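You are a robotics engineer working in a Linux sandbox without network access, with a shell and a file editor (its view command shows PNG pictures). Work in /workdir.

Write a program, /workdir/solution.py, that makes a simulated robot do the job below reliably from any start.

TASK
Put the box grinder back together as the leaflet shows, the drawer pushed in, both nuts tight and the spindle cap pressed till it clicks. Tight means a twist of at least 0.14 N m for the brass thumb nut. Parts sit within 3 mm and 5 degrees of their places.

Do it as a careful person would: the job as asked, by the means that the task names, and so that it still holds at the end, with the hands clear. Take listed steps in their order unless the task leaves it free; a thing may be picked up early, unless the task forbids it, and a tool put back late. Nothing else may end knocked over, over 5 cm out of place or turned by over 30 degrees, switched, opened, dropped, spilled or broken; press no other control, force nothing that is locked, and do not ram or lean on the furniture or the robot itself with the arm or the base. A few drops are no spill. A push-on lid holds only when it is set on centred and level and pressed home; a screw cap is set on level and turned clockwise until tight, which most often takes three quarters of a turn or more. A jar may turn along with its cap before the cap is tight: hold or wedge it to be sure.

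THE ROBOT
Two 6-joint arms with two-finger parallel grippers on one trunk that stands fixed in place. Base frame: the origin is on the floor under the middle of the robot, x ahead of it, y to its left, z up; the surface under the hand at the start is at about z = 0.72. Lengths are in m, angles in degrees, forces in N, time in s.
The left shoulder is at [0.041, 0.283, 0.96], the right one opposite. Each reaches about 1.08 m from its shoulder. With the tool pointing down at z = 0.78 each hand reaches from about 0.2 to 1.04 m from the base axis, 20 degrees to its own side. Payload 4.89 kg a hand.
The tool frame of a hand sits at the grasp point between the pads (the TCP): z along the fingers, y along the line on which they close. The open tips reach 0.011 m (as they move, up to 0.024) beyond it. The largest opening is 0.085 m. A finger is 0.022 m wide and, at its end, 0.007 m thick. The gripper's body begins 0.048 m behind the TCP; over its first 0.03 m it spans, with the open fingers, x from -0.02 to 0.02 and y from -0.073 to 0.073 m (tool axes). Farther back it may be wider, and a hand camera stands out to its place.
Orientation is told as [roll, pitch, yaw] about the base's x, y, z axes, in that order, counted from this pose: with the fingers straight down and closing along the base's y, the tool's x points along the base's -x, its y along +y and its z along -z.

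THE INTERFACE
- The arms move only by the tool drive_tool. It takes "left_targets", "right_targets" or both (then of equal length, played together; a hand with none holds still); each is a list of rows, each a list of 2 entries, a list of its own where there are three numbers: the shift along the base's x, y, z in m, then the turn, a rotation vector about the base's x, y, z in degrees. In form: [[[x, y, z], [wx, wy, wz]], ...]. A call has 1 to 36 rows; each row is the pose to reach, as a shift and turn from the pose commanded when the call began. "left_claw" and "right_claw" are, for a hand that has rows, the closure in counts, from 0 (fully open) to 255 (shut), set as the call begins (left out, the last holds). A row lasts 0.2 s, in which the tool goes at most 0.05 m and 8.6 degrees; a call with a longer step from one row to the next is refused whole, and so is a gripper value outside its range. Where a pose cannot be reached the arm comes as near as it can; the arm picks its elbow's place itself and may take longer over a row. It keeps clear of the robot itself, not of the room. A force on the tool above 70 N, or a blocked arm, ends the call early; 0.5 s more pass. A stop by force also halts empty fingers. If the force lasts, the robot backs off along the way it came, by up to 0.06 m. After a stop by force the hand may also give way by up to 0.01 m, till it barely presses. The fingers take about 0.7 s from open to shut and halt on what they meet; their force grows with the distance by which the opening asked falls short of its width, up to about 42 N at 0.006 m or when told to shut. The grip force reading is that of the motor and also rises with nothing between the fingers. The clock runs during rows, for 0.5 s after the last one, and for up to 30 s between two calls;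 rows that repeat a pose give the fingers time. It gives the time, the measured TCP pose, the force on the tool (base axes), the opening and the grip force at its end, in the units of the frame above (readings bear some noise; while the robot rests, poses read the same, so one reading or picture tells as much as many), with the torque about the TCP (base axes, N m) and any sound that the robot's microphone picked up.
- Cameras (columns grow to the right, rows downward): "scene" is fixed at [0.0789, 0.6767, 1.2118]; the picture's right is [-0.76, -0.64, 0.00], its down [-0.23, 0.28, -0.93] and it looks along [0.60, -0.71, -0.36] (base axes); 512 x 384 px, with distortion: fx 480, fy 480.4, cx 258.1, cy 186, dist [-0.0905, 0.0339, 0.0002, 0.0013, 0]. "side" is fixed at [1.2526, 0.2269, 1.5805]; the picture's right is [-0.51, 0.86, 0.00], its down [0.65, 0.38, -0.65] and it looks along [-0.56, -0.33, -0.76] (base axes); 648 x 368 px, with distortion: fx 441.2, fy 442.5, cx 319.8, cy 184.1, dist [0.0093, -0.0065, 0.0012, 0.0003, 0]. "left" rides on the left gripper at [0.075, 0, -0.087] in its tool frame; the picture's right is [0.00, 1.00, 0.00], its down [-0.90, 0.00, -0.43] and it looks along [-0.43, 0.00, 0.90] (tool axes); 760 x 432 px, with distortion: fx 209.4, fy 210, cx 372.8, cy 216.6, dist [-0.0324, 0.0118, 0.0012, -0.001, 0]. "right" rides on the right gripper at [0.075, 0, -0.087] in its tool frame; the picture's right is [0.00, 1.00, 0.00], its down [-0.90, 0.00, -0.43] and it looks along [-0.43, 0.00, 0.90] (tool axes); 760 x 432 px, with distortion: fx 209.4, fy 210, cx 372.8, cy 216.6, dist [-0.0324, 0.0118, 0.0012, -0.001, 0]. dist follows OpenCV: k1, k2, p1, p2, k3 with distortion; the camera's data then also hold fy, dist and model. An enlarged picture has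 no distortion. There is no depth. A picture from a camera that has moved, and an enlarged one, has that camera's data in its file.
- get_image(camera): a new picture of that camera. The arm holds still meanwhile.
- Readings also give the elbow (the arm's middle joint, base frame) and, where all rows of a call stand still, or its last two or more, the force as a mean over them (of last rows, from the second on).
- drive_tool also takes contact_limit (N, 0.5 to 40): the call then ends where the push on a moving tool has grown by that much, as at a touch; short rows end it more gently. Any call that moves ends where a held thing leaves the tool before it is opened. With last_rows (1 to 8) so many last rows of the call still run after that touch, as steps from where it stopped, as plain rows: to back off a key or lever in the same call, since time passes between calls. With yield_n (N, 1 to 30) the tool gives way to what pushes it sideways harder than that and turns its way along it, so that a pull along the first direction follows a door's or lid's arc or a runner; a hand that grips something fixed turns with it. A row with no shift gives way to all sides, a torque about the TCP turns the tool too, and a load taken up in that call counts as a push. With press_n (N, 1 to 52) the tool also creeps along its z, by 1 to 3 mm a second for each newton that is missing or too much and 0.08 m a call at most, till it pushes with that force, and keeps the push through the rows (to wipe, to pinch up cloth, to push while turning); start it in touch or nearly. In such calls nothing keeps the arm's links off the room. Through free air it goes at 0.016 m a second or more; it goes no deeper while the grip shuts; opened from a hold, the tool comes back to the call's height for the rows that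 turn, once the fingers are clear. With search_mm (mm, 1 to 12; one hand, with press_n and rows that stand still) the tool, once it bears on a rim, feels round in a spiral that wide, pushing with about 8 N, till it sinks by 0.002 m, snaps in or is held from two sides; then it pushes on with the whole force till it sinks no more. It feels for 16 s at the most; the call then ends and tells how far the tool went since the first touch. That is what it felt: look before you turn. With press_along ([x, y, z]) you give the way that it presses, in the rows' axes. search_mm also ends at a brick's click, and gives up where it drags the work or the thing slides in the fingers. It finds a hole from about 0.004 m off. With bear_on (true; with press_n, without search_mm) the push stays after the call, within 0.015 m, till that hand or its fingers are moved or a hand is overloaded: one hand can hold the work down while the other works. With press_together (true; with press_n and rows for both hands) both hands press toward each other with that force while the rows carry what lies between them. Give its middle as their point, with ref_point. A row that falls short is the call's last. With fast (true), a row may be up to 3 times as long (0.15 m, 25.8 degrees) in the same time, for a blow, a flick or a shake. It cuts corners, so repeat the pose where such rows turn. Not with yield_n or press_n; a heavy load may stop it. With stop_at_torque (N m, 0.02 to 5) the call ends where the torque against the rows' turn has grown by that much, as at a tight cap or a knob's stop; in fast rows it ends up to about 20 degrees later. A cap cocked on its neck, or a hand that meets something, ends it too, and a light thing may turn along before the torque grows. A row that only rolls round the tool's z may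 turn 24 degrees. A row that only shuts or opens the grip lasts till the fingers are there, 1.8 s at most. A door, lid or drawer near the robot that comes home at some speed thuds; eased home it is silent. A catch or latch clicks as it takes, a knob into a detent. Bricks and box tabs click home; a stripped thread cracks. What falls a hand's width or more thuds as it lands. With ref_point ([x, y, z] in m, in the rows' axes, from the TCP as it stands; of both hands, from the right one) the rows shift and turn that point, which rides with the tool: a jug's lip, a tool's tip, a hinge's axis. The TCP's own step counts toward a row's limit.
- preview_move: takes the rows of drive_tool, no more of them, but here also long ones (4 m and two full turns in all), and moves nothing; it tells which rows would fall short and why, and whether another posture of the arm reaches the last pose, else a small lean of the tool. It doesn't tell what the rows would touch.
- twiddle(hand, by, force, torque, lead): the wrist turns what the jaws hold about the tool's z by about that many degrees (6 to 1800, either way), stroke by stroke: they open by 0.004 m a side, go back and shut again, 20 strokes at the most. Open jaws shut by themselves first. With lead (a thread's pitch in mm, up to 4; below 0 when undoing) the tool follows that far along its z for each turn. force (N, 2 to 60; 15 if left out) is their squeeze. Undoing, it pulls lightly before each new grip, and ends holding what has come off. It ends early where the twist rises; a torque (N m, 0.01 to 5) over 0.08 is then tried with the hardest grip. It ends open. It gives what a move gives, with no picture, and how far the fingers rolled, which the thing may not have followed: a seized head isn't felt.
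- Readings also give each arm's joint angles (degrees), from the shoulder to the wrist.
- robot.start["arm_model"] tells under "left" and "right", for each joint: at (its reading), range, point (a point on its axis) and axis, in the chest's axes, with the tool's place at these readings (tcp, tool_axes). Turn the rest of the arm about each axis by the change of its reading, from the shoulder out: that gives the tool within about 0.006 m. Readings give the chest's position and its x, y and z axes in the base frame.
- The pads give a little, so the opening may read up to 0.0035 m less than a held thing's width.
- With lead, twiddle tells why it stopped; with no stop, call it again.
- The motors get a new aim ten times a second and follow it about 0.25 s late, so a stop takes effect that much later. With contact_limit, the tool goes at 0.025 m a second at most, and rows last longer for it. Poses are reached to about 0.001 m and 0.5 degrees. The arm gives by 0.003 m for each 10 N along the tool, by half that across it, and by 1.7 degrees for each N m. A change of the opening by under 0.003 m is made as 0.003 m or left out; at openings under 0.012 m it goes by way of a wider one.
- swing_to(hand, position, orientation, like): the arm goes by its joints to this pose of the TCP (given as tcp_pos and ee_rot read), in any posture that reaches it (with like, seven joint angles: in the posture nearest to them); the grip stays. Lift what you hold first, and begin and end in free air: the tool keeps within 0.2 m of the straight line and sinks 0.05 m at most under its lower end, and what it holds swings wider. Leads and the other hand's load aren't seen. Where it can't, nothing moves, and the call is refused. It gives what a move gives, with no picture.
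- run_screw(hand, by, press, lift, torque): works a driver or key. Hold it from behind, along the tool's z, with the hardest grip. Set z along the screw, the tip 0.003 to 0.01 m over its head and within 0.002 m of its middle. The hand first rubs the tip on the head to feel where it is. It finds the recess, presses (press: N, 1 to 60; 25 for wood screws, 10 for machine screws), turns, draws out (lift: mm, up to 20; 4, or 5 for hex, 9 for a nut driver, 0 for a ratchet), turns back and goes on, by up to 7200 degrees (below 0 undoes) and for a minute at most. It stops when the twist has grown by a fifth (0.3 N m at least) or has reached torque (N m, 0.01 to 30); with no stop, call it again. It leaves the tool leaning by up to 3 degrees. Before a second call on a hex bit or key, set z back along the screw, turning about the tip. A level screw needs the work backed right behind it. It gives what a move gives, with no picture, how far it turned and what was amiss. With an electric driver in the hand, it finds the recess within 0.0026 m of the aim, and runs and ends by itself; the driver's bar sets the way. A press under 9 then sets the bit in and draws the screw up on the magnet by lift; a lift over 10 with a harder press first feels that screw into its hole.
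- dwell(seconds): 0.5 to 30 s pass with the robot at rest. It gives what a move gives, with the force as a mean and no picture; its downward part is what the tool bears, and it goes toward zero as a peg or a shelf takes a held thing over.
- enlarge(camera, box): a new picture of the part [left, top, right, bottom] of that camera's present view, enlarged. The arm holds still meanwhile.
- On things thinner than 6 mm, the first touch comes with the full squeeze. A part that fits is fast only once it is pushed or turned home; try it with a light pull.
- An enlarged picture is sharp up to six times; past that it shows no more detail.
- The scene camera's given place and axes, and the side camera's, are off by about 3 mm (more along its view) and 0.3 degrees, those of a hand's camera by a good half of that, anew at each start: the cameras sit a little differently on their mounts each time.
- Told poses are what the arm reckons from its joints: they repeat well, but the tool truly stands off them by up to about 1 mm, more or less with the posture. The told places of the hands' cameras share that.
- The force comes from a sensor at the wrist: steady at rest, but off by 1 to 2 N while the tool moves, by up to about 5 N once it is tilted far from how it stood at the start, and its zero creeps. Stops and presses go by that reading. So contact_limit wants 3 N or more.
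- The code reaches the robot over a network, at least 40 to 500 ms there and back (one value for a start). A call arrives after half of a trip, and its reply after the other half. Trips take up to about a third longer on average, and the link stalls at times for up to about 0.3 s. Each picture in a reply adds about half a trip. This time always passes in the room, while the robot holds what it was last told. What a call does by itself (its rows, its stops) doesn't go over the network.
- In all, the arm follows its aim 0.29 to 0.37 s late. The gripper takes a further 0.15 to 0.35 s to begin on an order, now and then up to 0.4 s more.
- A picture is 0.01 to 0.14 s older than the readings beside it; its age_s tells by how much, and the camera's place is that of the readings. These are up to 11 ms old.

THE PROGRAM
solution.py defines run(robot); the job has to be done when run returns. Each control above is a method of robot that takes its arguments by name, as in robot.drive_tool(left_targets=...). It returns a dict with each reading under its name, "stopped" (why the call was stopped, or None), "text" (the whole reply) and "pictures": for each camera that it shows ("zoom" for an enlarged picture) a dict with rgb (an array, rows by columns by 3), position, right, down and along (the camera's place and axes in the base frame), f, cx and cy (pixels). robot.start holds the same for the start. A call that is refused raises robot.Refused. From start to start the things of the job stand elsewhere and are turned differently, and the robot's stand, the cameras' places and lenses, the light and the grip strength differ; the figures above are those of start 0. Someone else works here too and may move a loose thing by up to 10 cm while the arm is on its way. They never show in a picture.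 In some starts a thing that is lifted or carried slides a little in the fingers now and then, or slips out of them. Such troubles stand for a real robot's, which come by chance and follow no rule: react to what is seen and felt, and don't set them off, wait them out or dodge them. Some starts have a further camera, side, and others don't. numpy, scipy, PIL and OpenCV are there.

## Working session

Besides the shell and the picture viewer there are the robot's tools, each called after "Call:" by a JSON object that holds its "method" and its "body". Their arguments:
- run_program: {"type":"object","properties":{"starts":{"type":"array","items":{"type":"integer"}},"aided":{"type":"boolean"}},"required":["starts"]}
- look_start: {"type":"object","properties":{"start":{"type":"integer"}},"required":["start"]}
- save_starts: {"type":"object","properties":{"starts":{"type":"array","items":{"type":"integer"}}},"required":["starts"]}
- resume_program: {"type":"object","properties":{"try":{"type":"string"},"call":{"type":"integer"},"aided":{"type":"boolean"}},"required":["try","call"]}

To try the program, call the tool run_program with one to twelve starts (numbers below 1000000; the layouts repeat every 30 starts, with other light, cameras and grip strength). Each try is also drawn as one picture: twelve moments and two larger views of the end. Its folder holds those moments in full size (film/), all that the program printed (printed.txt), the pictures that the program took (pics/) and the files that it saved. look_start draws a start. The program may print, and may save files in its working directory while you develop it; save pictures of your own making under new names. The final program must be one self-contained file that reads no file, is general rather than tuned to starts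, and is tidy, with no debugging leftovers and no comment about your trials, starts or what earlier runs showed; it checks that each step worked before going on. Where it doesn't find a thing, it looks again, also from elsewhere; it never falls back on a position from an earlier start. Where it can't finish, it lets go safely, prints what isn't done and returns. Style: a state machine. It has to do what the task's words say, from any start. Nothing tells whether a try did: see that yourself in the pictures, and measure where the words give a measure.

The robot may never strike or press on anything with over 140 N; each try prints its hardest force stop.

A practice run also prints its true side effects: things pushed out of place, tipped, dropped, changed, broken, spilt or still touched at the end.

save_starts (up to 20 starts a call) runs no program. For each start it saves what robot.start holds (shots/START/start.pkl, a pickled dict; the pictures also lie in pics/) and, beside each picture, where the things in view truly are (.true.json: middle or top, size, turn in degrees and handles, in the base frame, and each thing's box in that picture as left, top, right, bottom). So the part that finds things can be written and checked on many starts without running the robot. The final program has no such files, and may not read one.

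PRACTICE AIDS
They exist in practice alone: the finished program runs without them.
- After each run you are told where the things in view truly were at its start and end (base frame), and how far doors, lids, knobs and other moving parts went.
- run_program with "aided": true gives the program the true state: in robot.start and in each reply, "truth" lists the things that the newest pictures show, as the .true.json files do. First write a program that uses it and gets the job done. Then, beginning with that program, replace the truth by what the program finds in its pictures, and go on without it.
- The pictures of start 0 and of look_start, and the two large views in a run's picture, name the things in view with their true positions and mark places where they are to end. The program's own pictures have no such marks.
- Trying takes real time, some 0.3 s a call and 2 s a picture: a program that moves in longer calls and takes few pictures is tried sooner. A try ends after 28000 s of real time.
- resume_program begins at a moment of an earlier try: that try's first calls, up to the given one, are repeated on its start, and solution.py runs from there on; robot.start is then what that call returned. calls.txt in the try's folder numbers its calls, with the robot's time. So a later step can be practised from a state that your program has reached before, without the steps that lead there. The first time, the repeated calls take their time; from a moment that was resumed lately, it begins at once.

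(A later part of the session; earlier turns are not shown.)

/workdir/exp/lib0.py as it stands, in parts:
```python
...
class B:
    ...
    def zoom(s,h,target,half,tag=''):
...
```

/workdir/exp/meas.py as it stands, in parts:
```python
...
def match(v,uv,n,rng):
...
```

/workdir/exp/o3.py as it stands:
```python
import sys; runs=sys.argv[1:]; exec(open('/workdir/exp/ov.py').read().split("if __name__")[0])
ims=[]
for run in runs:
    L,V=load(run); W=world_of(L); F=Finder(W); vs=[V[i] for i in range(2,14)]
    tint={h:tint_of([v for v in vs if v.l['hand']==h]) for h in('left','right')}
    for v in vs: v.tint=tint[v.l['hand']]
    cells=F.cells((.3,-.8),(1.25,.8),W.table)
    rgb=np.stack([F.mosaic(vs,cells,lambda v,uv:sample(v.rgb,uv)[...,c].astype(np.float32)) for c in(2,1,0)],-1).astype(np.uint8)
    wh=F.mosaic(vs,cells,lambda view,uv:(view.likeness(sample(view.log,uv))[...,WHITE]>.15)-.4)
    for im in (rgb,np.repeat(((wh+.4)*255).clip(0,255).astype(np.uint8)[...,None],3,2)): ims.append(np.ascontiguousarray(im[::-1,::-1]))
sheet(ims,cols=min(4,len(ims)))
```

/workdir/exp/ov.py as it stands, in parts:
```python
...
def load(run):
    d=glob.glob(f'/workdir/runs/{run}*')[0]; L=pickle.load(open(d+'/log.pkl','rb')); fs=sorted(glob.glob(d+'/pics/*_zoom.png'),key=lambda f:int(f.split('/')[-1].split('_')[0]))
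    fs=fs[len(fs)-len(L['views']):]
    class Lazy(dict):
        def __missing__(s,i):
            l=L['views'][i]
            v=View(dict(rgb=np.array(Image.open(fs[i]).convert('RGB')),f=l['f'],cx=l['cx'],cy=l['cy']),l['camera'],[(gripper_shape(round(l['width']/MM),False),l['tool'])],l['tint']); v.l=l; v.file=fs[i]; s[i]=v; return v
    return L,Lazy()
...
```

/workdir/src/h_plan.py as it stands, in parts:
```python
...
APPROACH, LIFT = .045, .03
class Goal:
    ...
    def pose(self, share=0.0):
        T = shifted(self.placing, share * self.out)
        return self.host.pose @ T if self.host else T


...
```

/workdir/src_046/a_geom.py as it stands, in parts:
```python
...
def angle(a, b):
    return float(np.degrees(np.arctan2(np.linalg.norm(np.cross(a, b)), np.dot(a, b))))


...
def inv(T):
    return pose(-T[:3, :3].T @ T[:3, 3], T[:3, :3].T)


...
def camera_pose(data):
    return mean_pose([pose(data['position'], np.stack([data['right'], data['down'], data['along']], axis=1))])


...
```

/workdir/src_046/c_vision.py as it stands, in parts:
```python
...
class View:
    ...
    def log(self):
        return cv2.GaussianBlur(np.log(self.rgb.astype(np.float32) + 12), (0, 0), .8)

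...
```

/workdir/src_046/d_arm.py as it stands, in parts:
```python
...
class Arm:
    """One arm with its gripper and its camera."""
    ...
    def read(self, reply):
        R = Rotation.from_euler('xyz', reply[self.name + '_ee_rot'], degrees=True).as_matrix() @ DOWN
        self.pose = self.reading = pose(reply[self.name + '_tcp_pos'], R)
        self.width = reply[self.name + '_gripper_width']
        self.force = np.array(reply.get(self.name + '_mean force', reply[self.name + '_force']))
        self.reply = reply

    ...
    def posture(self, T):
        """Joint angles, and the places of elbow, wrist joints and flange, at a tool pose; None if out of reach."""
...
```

```bash
cd /workdir && sed -n 370,400p runs/046_start203/calls.txt | cut -c1-420; cat v/o3.py; ls runs | tail -60; cat exp/dev.py
```

```text
370 740.9 s drive_tool
371 742.2 s drive_tool
372 743.8 s drive_tool
373 749.6 s drive_tool
374 751.0 s drive_tool
375 755.0 s drive_tool
376 755.1 s enlarge
377 757.7 s drive_tool
378 757.8 s enlarge
379 767.3 s drive_tool
380 767.4 s enlarge
381 768.7 s drive_tool
382 771.2 s drive_tool
383 772.5 s drive_tool
384 774.7 s drive_tool
385 776.9 s drive_tool
386 783.4 s drive_tool
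387 783.5 s enlarge
388 786.2 s drive_tool
389 786.2 s enlarge
390 792.7 s drive_tool
391 797.9 s drive_tool
392 800.1 s drive_tool
393 800.2 s enlarge
394 801.4 s drive_tool
395 803.7 s drive_tool
396 804.9 s drive_tool
397 806.7 s drive_tool
398 808.3 s drive_tool
399 814.3 s drive_tool
400 815.7 s drive_tool
import sys; exec(open('/workdir/exp/ov.py').read().split("if __name__")[0])
class R: pass
out=[]
for d in sorted(glob.glob('/workdir/runs/0[34][467]_start*')):
    try: L=pickle.load(open(d+'/log.pkl','rb')); r=R(); r.start=pickle.load(open(d+'/snap.pkl','rb'))['start']
    except Exception: continue
    A={n:Arm(r,n) for n in('left','right')}
    for v in L['views']:
        p=A[v['hand']].posture(v['tool'])
        if p: out.append((np.hypot(*p[1][1:,:2].T).min().round(3),p[1][1:].round(2).tolist(),d[-12:]))
for o in sorted(out)[:4]: print(o)
T=pose([.4496,.0065,.7675],Rotation.from_euler('xyz',[0,58.9,179.1],degrees=True).as_matrix()@DOWN)
p=A['right'].posture(T)[1][1:]; print('bad',np.hypot(*p[:,:2].T).round(3),p.round(2).tolist())
034_start138
035_start126
036_start139
036_start140
036_start141
036_start142
036_start143
036_start144
036_start145
036_start146
036_start147
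036_start148
036_start149
037_start139
037_start145
037_start150
037_start151
037_start152
037_start153
037_start154
037_start155
037_start156
037_start157
037_start158
038_start160
038_start161
038_start162
038_start163
038_start164
038_start165
038_start166
038_start167
038_start168
038_start169
039_start170
040_start170
041_start170
042_start170
043_start170
044_start171
044_start172
044_start173
044_start174
044_start175
044_start185
044_start186
044_start192
044_start199
044_start200
045_start186
046_start201
046_start202
046_start203
046_start204
046_start205
046_start206
046_start207
046_start208
046_start209
046_start210


# ---- development tracing (never part of the final program)
from types import SimpleNamespace as _NS
import resource,pickle,time as _t,traceback
np.set_printoptions(precision=2,suppress=True,linewidth=200)
_LOG=open('log.txt','w'); _VIEWS=[]; _FITS=[]; _CLK=[0.]; _CALLS=[0]; _T0=_t.time()
def LOG(*a): print(f'[{_CLK[0]:.0f}s c{_CALLS[0]} v{len(_VIEWS)}]',*a,file=_LOG,flush=True)
def PS(T): return 'None' if T is None else f'({T[0,3]*1e3:.1f} {T[1,3]*1e3:.1f} {T[2,3]*1e3:.1f} y{heading(T[:3,0]):.1f} t{angle(T[:3,2],Z):.1f})'
def DS(A,B): return f'd{(B-A)[:3,3]*1e3} r{turn_of(B[:3,:3]@A[:3,:3].T)}'
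def after(cls,name,pre=None):
    def deco(f):
        old=getattr(cls,name)
        def new(self,*a,**k):
            p=pre(self,*a,**k) if pre else None
            r=old(self,*a,**k); f(self,r,p,*a,**k); return r
        new.__name__=name; setattr(cls,name,new)
    return deco
class Spy:
    def __init__(s,r): s._r=r; s.start=r.start; s.Refused=r.Refused
    def __getattr__(s,n):
        def f(**k):
            r=getattr(s._r,n)(**k); _CALLS[0]+=1; _CLK[0]=r.get('time_s',_CLK[0])
            if n not in('enlarge','drive_tool') or r['stopped'] or 'sound' in r['text'].lower() or 'press_n' in k:
                LOG('   ',n,{a:b for a,b in k.items() if 'targets' not in a and 'along' not in a},'|',' / '.join(l.split('; the commanded')[0] for l in r['text'].splitlines() if not l.startswith(('left_','right_','chest','time_s')) and 'joints allow' not in l).replace('the force on the tool changed by as much as was asked','touch'))
            tr=r.get('truth') or []
            if isinstance(tr,dict): tr=tr.get('things',[])
            for t in tr:
                c=np.array(t.get('centre',t.get('top',(0,0,0)))); L=_TRUE.setdefault(t['name'],[])
                if not any(np.linalg.norm(c-p)<.0035 for p in L[-3 if 'nut' in t['name'] else -1:]):
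                    held=[a.held.kind for a in _ARMS if a.held]
                    if L and _CLK[0]>1 and any(k in t['name'] for k in SEATS) | ('grinder' in t['name']) and not any(h in t['name'] for h in held) and 'box' not in held: LOG('      TRUE',t['name'],(c*1e3).round(),t.get('yaw'),t.get('tilt'))
                    L.append(c)
            return r
        return f
_TRUE={}; _ARMS=[]
@after(Arm,'picture')
def _(arm,v,p,*a,**k): v.id=len(_VIEWS); _VIEWS.append((_NS(id=v.id,f=v.f,centre=v.centre,camera=v.camera,arm=arm),arm.name,arm.pose.copy(),arm.width))
_KIND={id(s):k for k,s in SHAPES.items()}
def MARK(tag,thing,T,views,world): _FITS.append((tag,thing.kind,T.copy(),[v.id for v in views],[(_KIND[id(s)],P.copy()) for s,P in world.solids([thing])]))
@after(Finder,'search')
def _(F,r,p,thing,views,spot,spread):
    if len(views)<4: LOG('  search',thing.name,f'{r[0]:.2f}',PS(r[1])); MARK(f'search {r[0]:.2f}',thing,r[1],views,F.world)
@after(Finder,'candidates')
def _(F,r,p,thing,*a,**k): LOG('  cand',thing.name,[round(m,2) for m,T in r],PS(r[0][1]) if r else '')
@after(Finder,'surroundings')
def _(F,r,p,views): LOG('  board',PS(F.world.board),'leaflet',PS(F.world['leaflet'].pose),len(F.world.clutter))
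_agree=agreement; _AG=[]
def agreement(*a,**k): r=_agree(*a,**k); _AG.append(round(r,2)); return r
@after(Lookout,'refit',lambda L,thing,*a,**k:thing.pose.copy())
def _(L,r,p,thing,guesses,views,doubt,reach,shape=None,*a,**k):
    m=max(_AG[-len(guesses):]); LOG('  refit',thing.name,r,m,DS(p,thing.pose) if thing.host is None else PS(thing.placing)); MARK(f'refit {m}',thing,thing.pose,views,L.world)
    if shape: _FITS[-1]=(_FITS[-1][0],'square',*_FITS[-1][2:])
@after(Lookout,'check_grip',lambda L,arm,**k:arm.held.placing.copy())
def _(L,r,p,arm,**k): LOG('  grip',arm.held.name,_AG[-45:-43]+[_AG[-1]] if arm.held.kind in TURNABLE else _AG[-2:],DS(p,arm.held.placing),f'w{arm.width*1e3:.1f}'); MARK(f'grip {_AG[-2:]}',arm.held,arm.held.pose,[_VIEWS[-1][0]],L.world)
_es=edge_support
def edge_support(shape,*a,**k):
    r=_es(shape,*a,**k)
    if shape is SHAPES['doorway']: LOG('  doorway',len(r),r.mean().round(2) if len(r) else '')
    return r
def DUMP(world):
    pickle.dump(dict(views=[dict(f=v.f,cx=v.centre[0],cy=v.centre[1],camera=v.camera,tint=v.arm.tint,hand=h,tool=T,width=w) for v,h,T,w in _VIEWS],fits=_FITS,
        board=world.board,table=world.table,clutter=world.clutter,poses={n:t.pose for n,t in world.things.items()}),open('log.pkl','wb'))
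```

```bash
cd /workdir && cat exp/t_job.py; ls runs/046_start203/pics | tail -70 | head -30; grep -n -i "cap" runs/044_start173/log.txt | tail -60 | cut -c1-220
```

```text
_SNAP={}
def snapshot(job,state):
    W=job.world; nm=lambda o: None if o is None else o.name
    return pickle.dumps(dict(state=state,things={n:(t.placing,nm(t.host),t.fast,t.done) for n,t in W.things.items()},world=(W.table,W.board,W.clutter),
        arms=[(a.aim,a.pose,a.told_mounts,a.mount,a.tint,nm(a.held),a.heard_click) for a in job.arms],surveys=job.lookout.surveys,
        job=(nm(job.arm),nm(job.thing),job.goal and (nm(job.goal.host),job.goal.placing,job.goal.out),job.clear,job.failed and job.failed.name,{nm(k):v for k,v in job.efforts.items()},job.mishaps,job.aligned)))
def restore(job,S):
    W=job.world; by={**W.things,**{a.name:a for a in job.arms},None:None}
    for n,(p,h,f,d) in S['things'].items(): t=W[n]; t.placing,t.host,t.fast,t.done=p,by[h],f,d
    W.table,W.board,W.clutter=S['world']; job.lookout.surveys=S['surveys']
    for a,v in zip(job.arms,S['arms']): a.aim,a.pose,a.told_mounts,a.mount,a.tint,h,a.heard_click=v; a.held=by[h]
    arm,thing,goal,job.clear,failed,eff,job.mishaps,job.aligned=S['job']
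    job.arm,job.thing,job.goal,job.failed=by[arm],by[thing],goal and Goal(by[goal[0]],*goal[1:]),failed and State[failed]
    job.efforts.update({by[k]:v for k,v in eff.items()})
for _s in State:
    if _s is not State.END:
        def _w(name):
            old=getattr(Job,name)
            def new(self):
                LOG('##',name,self.thing.name if self.thing else ''); _SNAP[_CALLS[0]]=snapshot(self,name)
                try: return old(self)
                except Exception as e: LOG('!! ',type(e).__name__,e); raise
            setattr(Job,name,new)
        _w(_s.name.lower())
@after(Planner,'plan_pick')
def _(P,r,p,thing,*a): h=holds_of(thing.kind)[r[1]]; LOG('  pick',r[0].name,r[1],f'c{h.cost:.1f} lean {angle(h.tool[:3,2],-Z):.0f} tilt {angle((r[2]@h.tool)[:3,2],-Z):.0f}',PS(r[2]))
@after(Planner,'plan_place')
def _(P,g,p,arm,*a,**k): LOG('  place','seat' if g.host else 'rest',PS(g.placing),f'c{g.cost:.1f}')
@after(Job,'shortfall')
def _(J,r,p): LOG('short',J.thing.name,DS(J.goal.pose(),J.thing.pose),J.arm.force)
_sits=sits
def sits(thing): r=_sits(thing); LOG('placed',thing.name,r,PS(thing.placing)); return r
@after(Arm,'roll')
def _(arm,r,p,T,end,opening,**k):
    if k: LOG('stroke',end,r,arm.force,arm.width)
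def END(robot):
    T={}
    for cam in ('scene','left','right'):
        tr=robot.get_image(camera=cam).get('truth') or []
        for t in (tr.get('things',[]) if isinstance(tr,dict) else tr):
            if 'centre' in t: T[t['name'],tuple(t['centre'])]=t
    B=[t for t in T.values() if t['name']=='grinder box']
    if not B: return LOG('END no box')
    B=B[0]; R=turn(B['yaw']*Z)
    for t in sorted(T.values(),key=lambda t:t['name']):
        if any(k in t['name'] for k in SEATS) and t is not B: LOG('END',t['name'].split()[-1],((np.array(t['centre'])-B['centre'])@R*1e3).round(0),'yaw',round(wrap(t['yaw']-B['yaw'])),'tilt',t.get('tilt'))
RESUME=None
def run(robot):
    robot=Spy(robot); now=robot.start
    if RESUME:
        D=pickle.load(open(f'/workdir/runs/{RESUME[0]}/snap.pkl','rb')); robot.start=D['start']; _CALLS[0]=RESUME[1]
    job=Job(robot); _SNAP['start']={k:v if k!='pictures' else {n:v[n] for n in('left','right')} for k,v in robot.start.items()}
    if RESUME:
        S=pickle.loads(D[RESUME[1]])
        for a in job.arms: a.read(now)
        restore(job,S); real=Job.survey
        def once(self): Job.survey=real; return State[S['state'].upper()]
        Job.survey=once
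    _ARMS.extend(job.arms)
    try:
        job.run()
        if robot.start.get('truth') or now.get('truth'): END(robot)
    except Exception: LOG(traceback.format_exc()); raise
    finally: DUMP(job.world); pickle.dump(_SNAP,open('snap.pkl','wb')); LOG('real',round(_t.time()-_T0),'MB',resource.getrusage(0).ru_maxrss>>10)
391_zoom.json
391_zoom.png
396_zoom.json
396_zoom.png
397_zoom.json
397_zoom.png
399_zoom.json
399_zoom.png
401_zoom.json
401_zoom.png
403_zoom.json
403_zoom.png
408_zoom.json
408_zoom.png
411_zoom.json
411_zoom.png
419_zoom.json
419_zoom.png
421_zoom.json
421_zoom.png
423_zoom.json
423_zoom.png
431_zoom.json
431_zoom.png
433_zoom.json
433_zoom.png
437_zoom.json
437_zoom.png
447_zoom.json
447_zoom.png
10:[22s c20 v14]   cand cap [np.float64(1.04), np.float64(0.6), np.float64(0.26), -1.0] (797.3 -404.7 733.6 y-81.2 t179.6)
259:[849s c381 v127]   search cap 1.17 (797.2 -404.8 734.9 y-81.2 t179.9)
260:[849s c381 v127] ## pick cap
262:[857s c383 v128]   refit cap True 0.98 d[-0.15  0.29 -0.07] r[0.03 0.01 0.  ]
263:[866s c387 v128] ## carry cap
264:[866s c388 v129]   grip cap [0.86, 0.9] d[-0.69 -0.04  2.2 ] r[-0.09 -2.89 -0.2 ] w18.0
266:[873s c389 v129] ## set_down cap
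267:[873s c390 v130]   grip cap [0.92, 0.93] d[-0.09 -0.02  0.1 ] r[-0.08 -0.13 -0.15] w18.0
268:[880s c393 v130]       TRUE spindle cap [537.  10. 729.] 91.0 86
269:[882s c394 v130] ## choose cap
270:[897s c400 v132]   search cap 1.11 (544.8 9.5 728.7 y-0.4 t86.7)
271:[897s c400 v132] ## pick cap
273:[904s c402 v133]   refit cap True 0.87 d[-0.1   0.13 -0.39] r[ 0.    0.1  -0.04]
274:[912s c406 v133] ## carry cap
275:[912s c407 v134]   grip cap [0.81, 0.82] d[-0.42 -0.1   0.35] r[0.45 0.6  0.86] w18.0
277:[918s c408 v134] ## set_down cap
278:[918s c409 v135]   grip cap [0.87, 0.87] d[-0.05 -0.02  0.16] r[0.06 0.39 0.11] w18.0
279:[927s c413 v135] ## choose cap
280:[933s c417 v137]   search cap 1.15 (533.6 6.8 720.1 y-0.0 t0.1)
281:[933s c417 v137] ## pick cap
283:[943s c420 v138]   refit cap True 0.95 d[-0.53  0.    0.06] r[0.01 0.01 0.  ]
284:[951s c424 v138] ## carry cap
285:[951s c425 v139]   grip cap [0.92, 0.92] d[-0.13  0.03  0.2 ] r[-0.09 -0.08  0.  ] w18.0
288:[958s c428 v140] ## insert cap
290:[958s c430 v142]   grip cap [0.91, 0.91] d[-0.06 -0.01  0.09] r[-0.02 -0.02 -0.  ] w18.0
291:[964s c432 v142] short cap d[ 0.01 -0.26  0.6 ] r[-0.06  0.18  0.15] [ 0.5 -0.8  3.8]
292:[968s c434 v142] ## fasten cap
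294:[982s c440 v142] ## verify cap
297:[988s c446 v146]   refit cap True 0.93 (0.7 1.2 136.8 y26.3 t0.9)
298:[988s c446 v146] placed cap True (0.7 1.2 136.8 y26.3 t0.9)
299:[988s c446 v146] ## choose cap
300:[988s c446 v146] ## align cap
327:[1054s c474 v158] END cap [ 1.  1. 99.] yaw -9 tilt 0
```

```bash
cd /workdir && cat > v/o5.py <<'E'
import sys,re,json; exec(open('/workdir/exp/ov.py').read().split("if __name__")[0])
class R: pass
out=[]
for d in sorted(glob.glob('/workdir/runs/0[234]?_start*')):
    try: L=pickle.load(open(d+'/log.pkl','rb')); r=R(); r.start=pickle.load(open(d+'/snap.pkl','rb'))['start']; txt=open(d+'/log.txt').read().splitlines()
    except Exception: continue
    try: A={n:Arm(r,n) for n in('left','right')}
    except Exception: continue
    for k,l in enumerate(txt):
        m=re.match(r'\[\d+s c\d+ v(\d+)\]\s+pick (\w+) \d+ c\S+ lean (\d+) tilt (\d+)',l)
        if m and int(m[4])>40 and int(m[1])<len(L['views']):
            v=L['views'][int(m[1])]; T=v['tool']@pose(APPROACH*Z)
            if abs(angle(T[:3,2],-Z)-int(m[4]))>3: continue
            p=A[v['hand']].posture(T)
            if p: out.append((p[1][1,2].round(3),p[1][1:,2].round(3).tolist(),p[1][1,:2].round(2).tolist(),m[4],p[0].round().tolist(),d[-12:],txt[k-1].split('pick')[-1],[x[-60:] for x in txt[k:k+5] if '!!' in x]))
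for o in sorted(out)[:25]: print(*o)
print('203')
for f in sorted(glob.glob('/workdir/runs/046_start203/pics/*zoom.json'))[-34:]:
    j=json.load(open(f)); T=camera_pose(j)@inv(A['left'].mount)@pose(APPROACH*Z)
    if angle(T[:3,2],-Z)>40:
        for n in A:
            p=A[n].posture(T)
            if p: print(f[-13:],n,T[:3,3].round(3),round(angle(T[:3,2],-Z)),p[1][1:,2].round(3),p[1][1,:2].round(2),p[0].round())
E
python v/o5.py
```

```text
0.793 [0.793, 0.793, 0.875, 0.847] [0.38, 0.27] 57 [26.0, 58.0, 123.0, 236.0, 110.0, -166.0] 037_start145  cap []
0.794 [0.794, 0.794, 0.875, 0.847] [0.38, 0.26] 57 [26.0, 58.0, 123.0, 235.0, 112.0, -165.0] 044_start175  cap []
0.797 [0.797, 0.797, 0.877, 0.849] [0.42, -0.23] 57 [27.0, 58.0, 115.0, 226.0, 113.0, -164.0] 036_start149  cap []
0.798 [0.798, 0.798, 0.875, 0.847] [0.35, -0.19] 57 [38.0, 57.0, 121.0, 229.0, 121.0, -157.0] 037_start139  cap []
0.799 [0.799, 0.799, 0.879, 0.85] [0.38, 0.27] 56 [25.0, 57.0, 124.0, 235.0, 110.0, -166.0] 031_start115  cap []
0.803 [0.803, 0.803, 0.878, 0.85] [0.35, -0.17] 57 [41.0, 57.0, 119.0, 224.0, 124.0, -154.0] 031_start109  cap []
0.804 [0.804, 0.804, 0.878, 0.849] [0.36, 0.14] 56 [43.0, 57.0, 115.0, 220.0, 125.0, -152.0] 031_start113  cap []
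0.806 [0.806, 0.806, 0.865, 0.839] [0.67, -0.35] 60 [6.0, 67.0, 78.0, 181.0, 141.0, -133.0] /030_start85  cap []
0.823 [0.823, 0.823, 0.898, 0.866] [0.28, 0.32] 52 [23.0, 56.0, 140.0, 245.0, 108.0, -165.0] 042_start170  spindle ['s c89 v37] !!  Trouble the spindle is no longer where it was']
0.837 [0.837, 0.837, 0.871, 0.846] [0.65, -0.42] 61 [-0.0, 61.0, 86.0, 167.0, 31.0, 113.0] 034_start131  cap []
0.842 [0.842, 0.842, 0.912, 0.877] [0.28, 0.33] 47 [21.0, 52.0, 142.0, 239.0, 107.0, 14.0] 036_start140  crank []
0.847 [0.847, 0.847, 0.915, 0.879] [0.39, 0.26] 46 [26.0, 50.0, 123.0, 216.0, 108.0, 19.0] /030_start85  cap []
0.847 [0.847, 0.847, 0.918, 0.881] [0.58, -0.52] 45 [-11.0, 56.0, 98.0, 198.0, 84.0, -6.0] 031_start115  cap []
0.848 [0.848, 0.848, 0.919, 0.882] [0.39, 0.22] 45 [31.0, 50.0, 120.0, 215.0, 90.0, 3.0] /028_start72  crank []
0.849 [0.849, 0.849, 0.92, 0.883] [0.49, -0.56] 44 [-18.0, 52.0, 111.0, 207.0, 92.0, 1.0] /028_start70  second nut []
0.85 [0.85, 0.85, 0.919, 0.882] [0.32, 0.34] 45 [18.0, 49.0, 139.0, 231.0, 102.0, 12.0] 044_start200  first nut []
0.85 [0.85, 0.85, 0.92, 0.883] [0.84, -0.28] 44 [10.0, 87.0, 22.0, 153.0, 96.0, 6.0] 043_start170  spindle []
0.851 [0.851, 0.851, 0.918, 0.882] [0.43, -0.24] 45 [25.0, 50.0, 117.0, 210.0, 107.0, 18.0] 044_start172  first nut []
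0.851 [0.851, 0.851, 0.919, 0.882] [0.27, 0.32] 45 [24.0, 50.0, 144.0, 237.0, 106.0, 17.0] 042_start170  spindle [' c166 v59] !!  Trouble the spindle is no longer where it was']
0.851 [0.851, 0.851, 0.919, 0.882] [0.29, 0.33] 45 [23.0, 50.0, 142.0, 234.0, 106.0, 17.0] 042_start170  spindle ['s c80 v34] !!  Trouble the spindle is no longer where it was']
0.851 [0.851, 0.851, 0.919, 0.882] [0.3, 0.32] 45 [22.0, 49.0, 140.0, 232.0, 106.0, 17.0] 043_start170  spindle []
0.851 [0.851, 0.851, 0.919, 0.882] [0.42, -0.29] 45 [20.0, 49.0, 122.0, 214.0, 104.0, 15.0] 036_start142  second nut []
0.851 [0.851, 0.851, 0.92, 0.883] [0.84, -0.29] 44 [10.0, 87.0, 22.0, 153.0, 95.0, 6.0] 042_start170  spindle []
0.851 [0.851, 0.851, 0.921, 0.883] [0.37, 0.33] 44 [16.0, 48.0, 131.0, 223.0, 87.0, -3.0] /028_start70  second nut []
0.852 [0.852, 0.852, 0.919, 0.882] [0.29, 0.32] 45 [24.0, 49.0, 142.0, 233.0, 108.0, 19.0] /028_start80  spindle []
203
403_zoom.json right [ 0.8  -0.39  0.74] 60 [0.92 0.92 0.86 0.84] [ 0.8  -0.33] [  7.  70.  49.  83. 142. -48.]
408_zoom.json right [ 0.79 -0.43  0.75] 60 [0.93 0.93 0.87 0.85] [ 0.78 -0.37] [  4.  66.  56.  90. 144. -52.]
423_zoom.json left [0.52 0.   0.74] 60 [0.78 0.78 0.86 0.84] [0.36 0.14] [  43.   60.  114.  226.  127. -154.]
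423_zoom.json right [0.52 0.   0.74] 60 [0.78 0.78 0.86 0.84] [ 0.36 -0.14] [  43.   60.  114.  226.  127. -156.]
437_zoom.json left [0.52 0.   0.74] 61 [0.78 0.78 0.86 0.83] [0.36 0.14] [  43.   60.  114.  227.  127. -155.]
437_zoom.json right [0.52 0.   0.74] 61 [0.78 0.78 0.86 0.83] [ 0.36 -0.14] [  44.   60.  114.  227.  127. -156.]
451_zoom.json left [0.52 0.   0.74] 61 [0.78 0.78 0.86 0.84] [0.36 0.14] [  43.   60.  114.  227.  127. -155.]
451_zoom.json right [0.52 0.   0.74] 61 [0.78 0.78 0.86 0.84] [ 0.36 -0.14] [  44.   60.  114.  226.  127. -155.]
465_zoom.json left [0.52 0.   0.74] 61 [0.79 0.79 0.86 0.84] [0.36 0.14] [  43.   60.  115.  227.  127. -155.]
465_zoom.json right [0.52 0.   0.74] 61 [0.79 0.79 0.86 0.84] [ 0.36 -0.14] [  44.   60.  114.  226.  127. -155.]
478_zoom.json left [0.52 0.   0.74] 62 [0.78 0.78 0.86 0.83] [0.36 0.14] [  44.   61.  114.  228.  128. -155.]
478_zoom.json right [0.52 0.   0.74] 62 [0.78 0.78 0.86 0.83] [ 0.36 -0.14] [  44.   61.  114.  228.  127. -156.]
490_zoom.json left [0.52 0.   0.74] 61 [0.78 0.78 0.86 0.84] [0.36 0.14] [  43.   60.  114.  226.  127. -155.]
490_zoom.json right [0.52 0.   0.74] 61 [0.78 0.78 0.86 0.84] [ 0.36 -0.14] [  43.   60.  114.  227.  127. -156.]
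503_zoom.json left [0.52 0.   0.74] 60 [0.79 0.79 0.86 0.84] [0.36 0.14] [  43.   60.  114.  226.  127. -155.]
503_zoom.json right [0.52 0.   0.74] 60 [0.79 0.79 0.86 0.84] [ 0.36 -0.14] [  43.   60.  114.  226.  127. -155.]
519_zoom.json left [0.52 0.   0.74] 62 [0.78 0.78 0.86 0.83] [0.36 0.14] [  44.   60.  114.  228.  128. -155.]
519_zoom.json right [0.52 0.   0.74] 62 [0.78 0.78 0.86 0.83] [ 0.36 -0.14] [  44.   60.  114.  228.  127. -156.]
533_zoom.json left [0.52 0.   0.74] 61 [0.78 0.78 0.86 0.84] [0.36 0.14] [  43.   60.  114.  227.  127. -155.]
533_zoom.json right [0.52 0.   0.74] 61 [0.78 0.78 0.86 0.84] [ 0.36 -0.14] [  43.   60.  114.  226.  127. -155.]
```

```bash
cd /workdir && cat exp/pl2.py; sed -n 261p runs/044_start173/log.txt; sed -n 265p runs/044_start173/log.txt; sed -n 272p runs/044_start173/log.txt; sed -n 276p runs/044_start173/log.txt; ls runs/046_start203; grep -n "RESTS" -A8 src/b_models.py | head -40; grep -n "cap" src/b_models.py
```

```text
# planner test: every way of lying, at random places
import sys,time; args=sys.argv[1:]; exec(open('/workdir/exp/ov.py').read().split("if __name__")[0])
class R: pass
run,call=args[0].split(':'); rng=np.random.default_rng(int(args[2]) if len(args)>2 else 0)
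D=pickle.load(open(f'/workdir/runs/{run}/snap.pkl','rb')); r=R(); r.start=D['start']
for name in args[1].split(','):
  S0=next(S for S in (pickle.loads(D[k]) for k in sorted(k for k in D if k!='start')) if S['state']=='pick' and S['job'][1]==name)
  for up,per in RESTS[name.split()[-1]][(int(call)):]:
    for rep in range(3):
        job=Job(r); W=job.world; P=job.planner; by={**W.things,None:None}
        for n,(p,h,f,d) in S0['things'].items(): W[n].placing,W[n].host,W[n].done=p,by[h],d
        W.table,W.board,W.clutter=S0['world']; t=W[name]; others=P.plan_of_others(t)
        while True:
            spot=apply(W.board,[rng.uniform(-.3,.15),rng.uniform(-.36,.3),0])
            if cKDTree(others).query(spot[:2])[0]>t.shape.radius+.02 and abs(W.off_board(spot))>t.shape.radius: break
        Rm=turn(rng.uniform(0,360)*Z)@turn_between(unit(up),Z); t.pose=W.resting(t.shape,pose(spot-Rm@t.shape.middle,Rm)); out=[]; t0=time.time()
        for k in range(5):
            try:
                arm,i,T=P.plan_pick(t); h=holds_of(t.kind)[i]; t.pose=T; arm.pose=T@h.tool; arm.width=h.width; tp=angle(arm.pose[:3,2],-Z)
                t.attach(arm); arm.held=t; g=P.plan_place(arm,True)
            except Trouble as e: out.append(f'!!{e}'); break
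            arm.pose=g.pose()@h.tool; t.attach(g.host); arm.held=None
            out.append(f'{arm.name[0]}{tp:.0f}>{angle(arm.pose[:3,2],-Z):.0f} '+('SEAT' if g.host else f't{angle(t.pose[:3,2],Z):.0f} drop{W.headroom(t.shape,t.pose)*1e3:.0f}'))
            if g.host: break
            u=t.pose[2,:3]; near=max((unit(v) for v,_ in RESTS[t.kind]),key=lambda v:v@u+.15*v[2])
            if LOOKS_ALIKE[t.kind]>90: t.pose=turned(t.pose,turn_between(t.pose[:3,:3]@near,Z),t.middle) if near@u>.5 and (near@u<.99) else t.pose
            t.pose=W.resting(t.shape,t.pose)
        print(name,np.round(up,1),(spot[:2]*1e3).round(),f'{time.time()-t0:.0f}s',' | '.join(out),flush=True)
[849s c381 v127]   pick right 156 c4.8 lean 120 tilt 60 (797.2 -404.8 734.9 y-99.8 t179.9)
[866s c388 v129]   place rest (540.8 6.6 729.3 y116.6 t90.0) c0.0
[897s c400 v132]   pick left 127 c4.1 lean 60 tilt 27 (544.8 9.5 728.7 y-0.4 t86.7)
[912s c407 v134]   place rest (533.1 6.6 721.8 y-75.0 t0.0) c0.8
calls.txt
film
film.png
pics
printed.txt
solution.py
128:RESTS = dict(box=[(Z, 180)], drawer=[(Z, 360)], hopper=[(Z, 180)], stand=[(Z, 0)],
129-             ring=[(Z, 180), (-Z, 180), (Y, 360), (1.2 * Y + X, 360), (1.2 * Y - X, 360)],
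130-             spindle=[(Z, 0), (X - .13 * Z, 360)],
131-             nut=[(Z, 0), (-Z, 0), (X, 360), (X + Z, 360)],
132-             crank=[(Z, 360), (Y, 360), (-Y, 360), (.23 * X - Z, 360)],
133-             cap=[(Z, 0), (-Z, 0), (X, 360), (.6 * X - .8 * Z, 360)])
134-
135-
136-# ---------------------------------------------------------------- the gripper, in the tool frame
16:KNOB_END, CAP_HEIGHT = 57.8, 16.2                                   # from the drawer's and the cap's origin, mm
87:def cap_shape():
125:              spindle=spindle_shape(), hopper=hopper_shape(), nut=nut_shape(), crank=crank_shape(), cap=cap_shape())
133:             cap=[(Z, 0), (-Z, 0), (X, 360), (.6 * X - .8 * Z, 360)])
```

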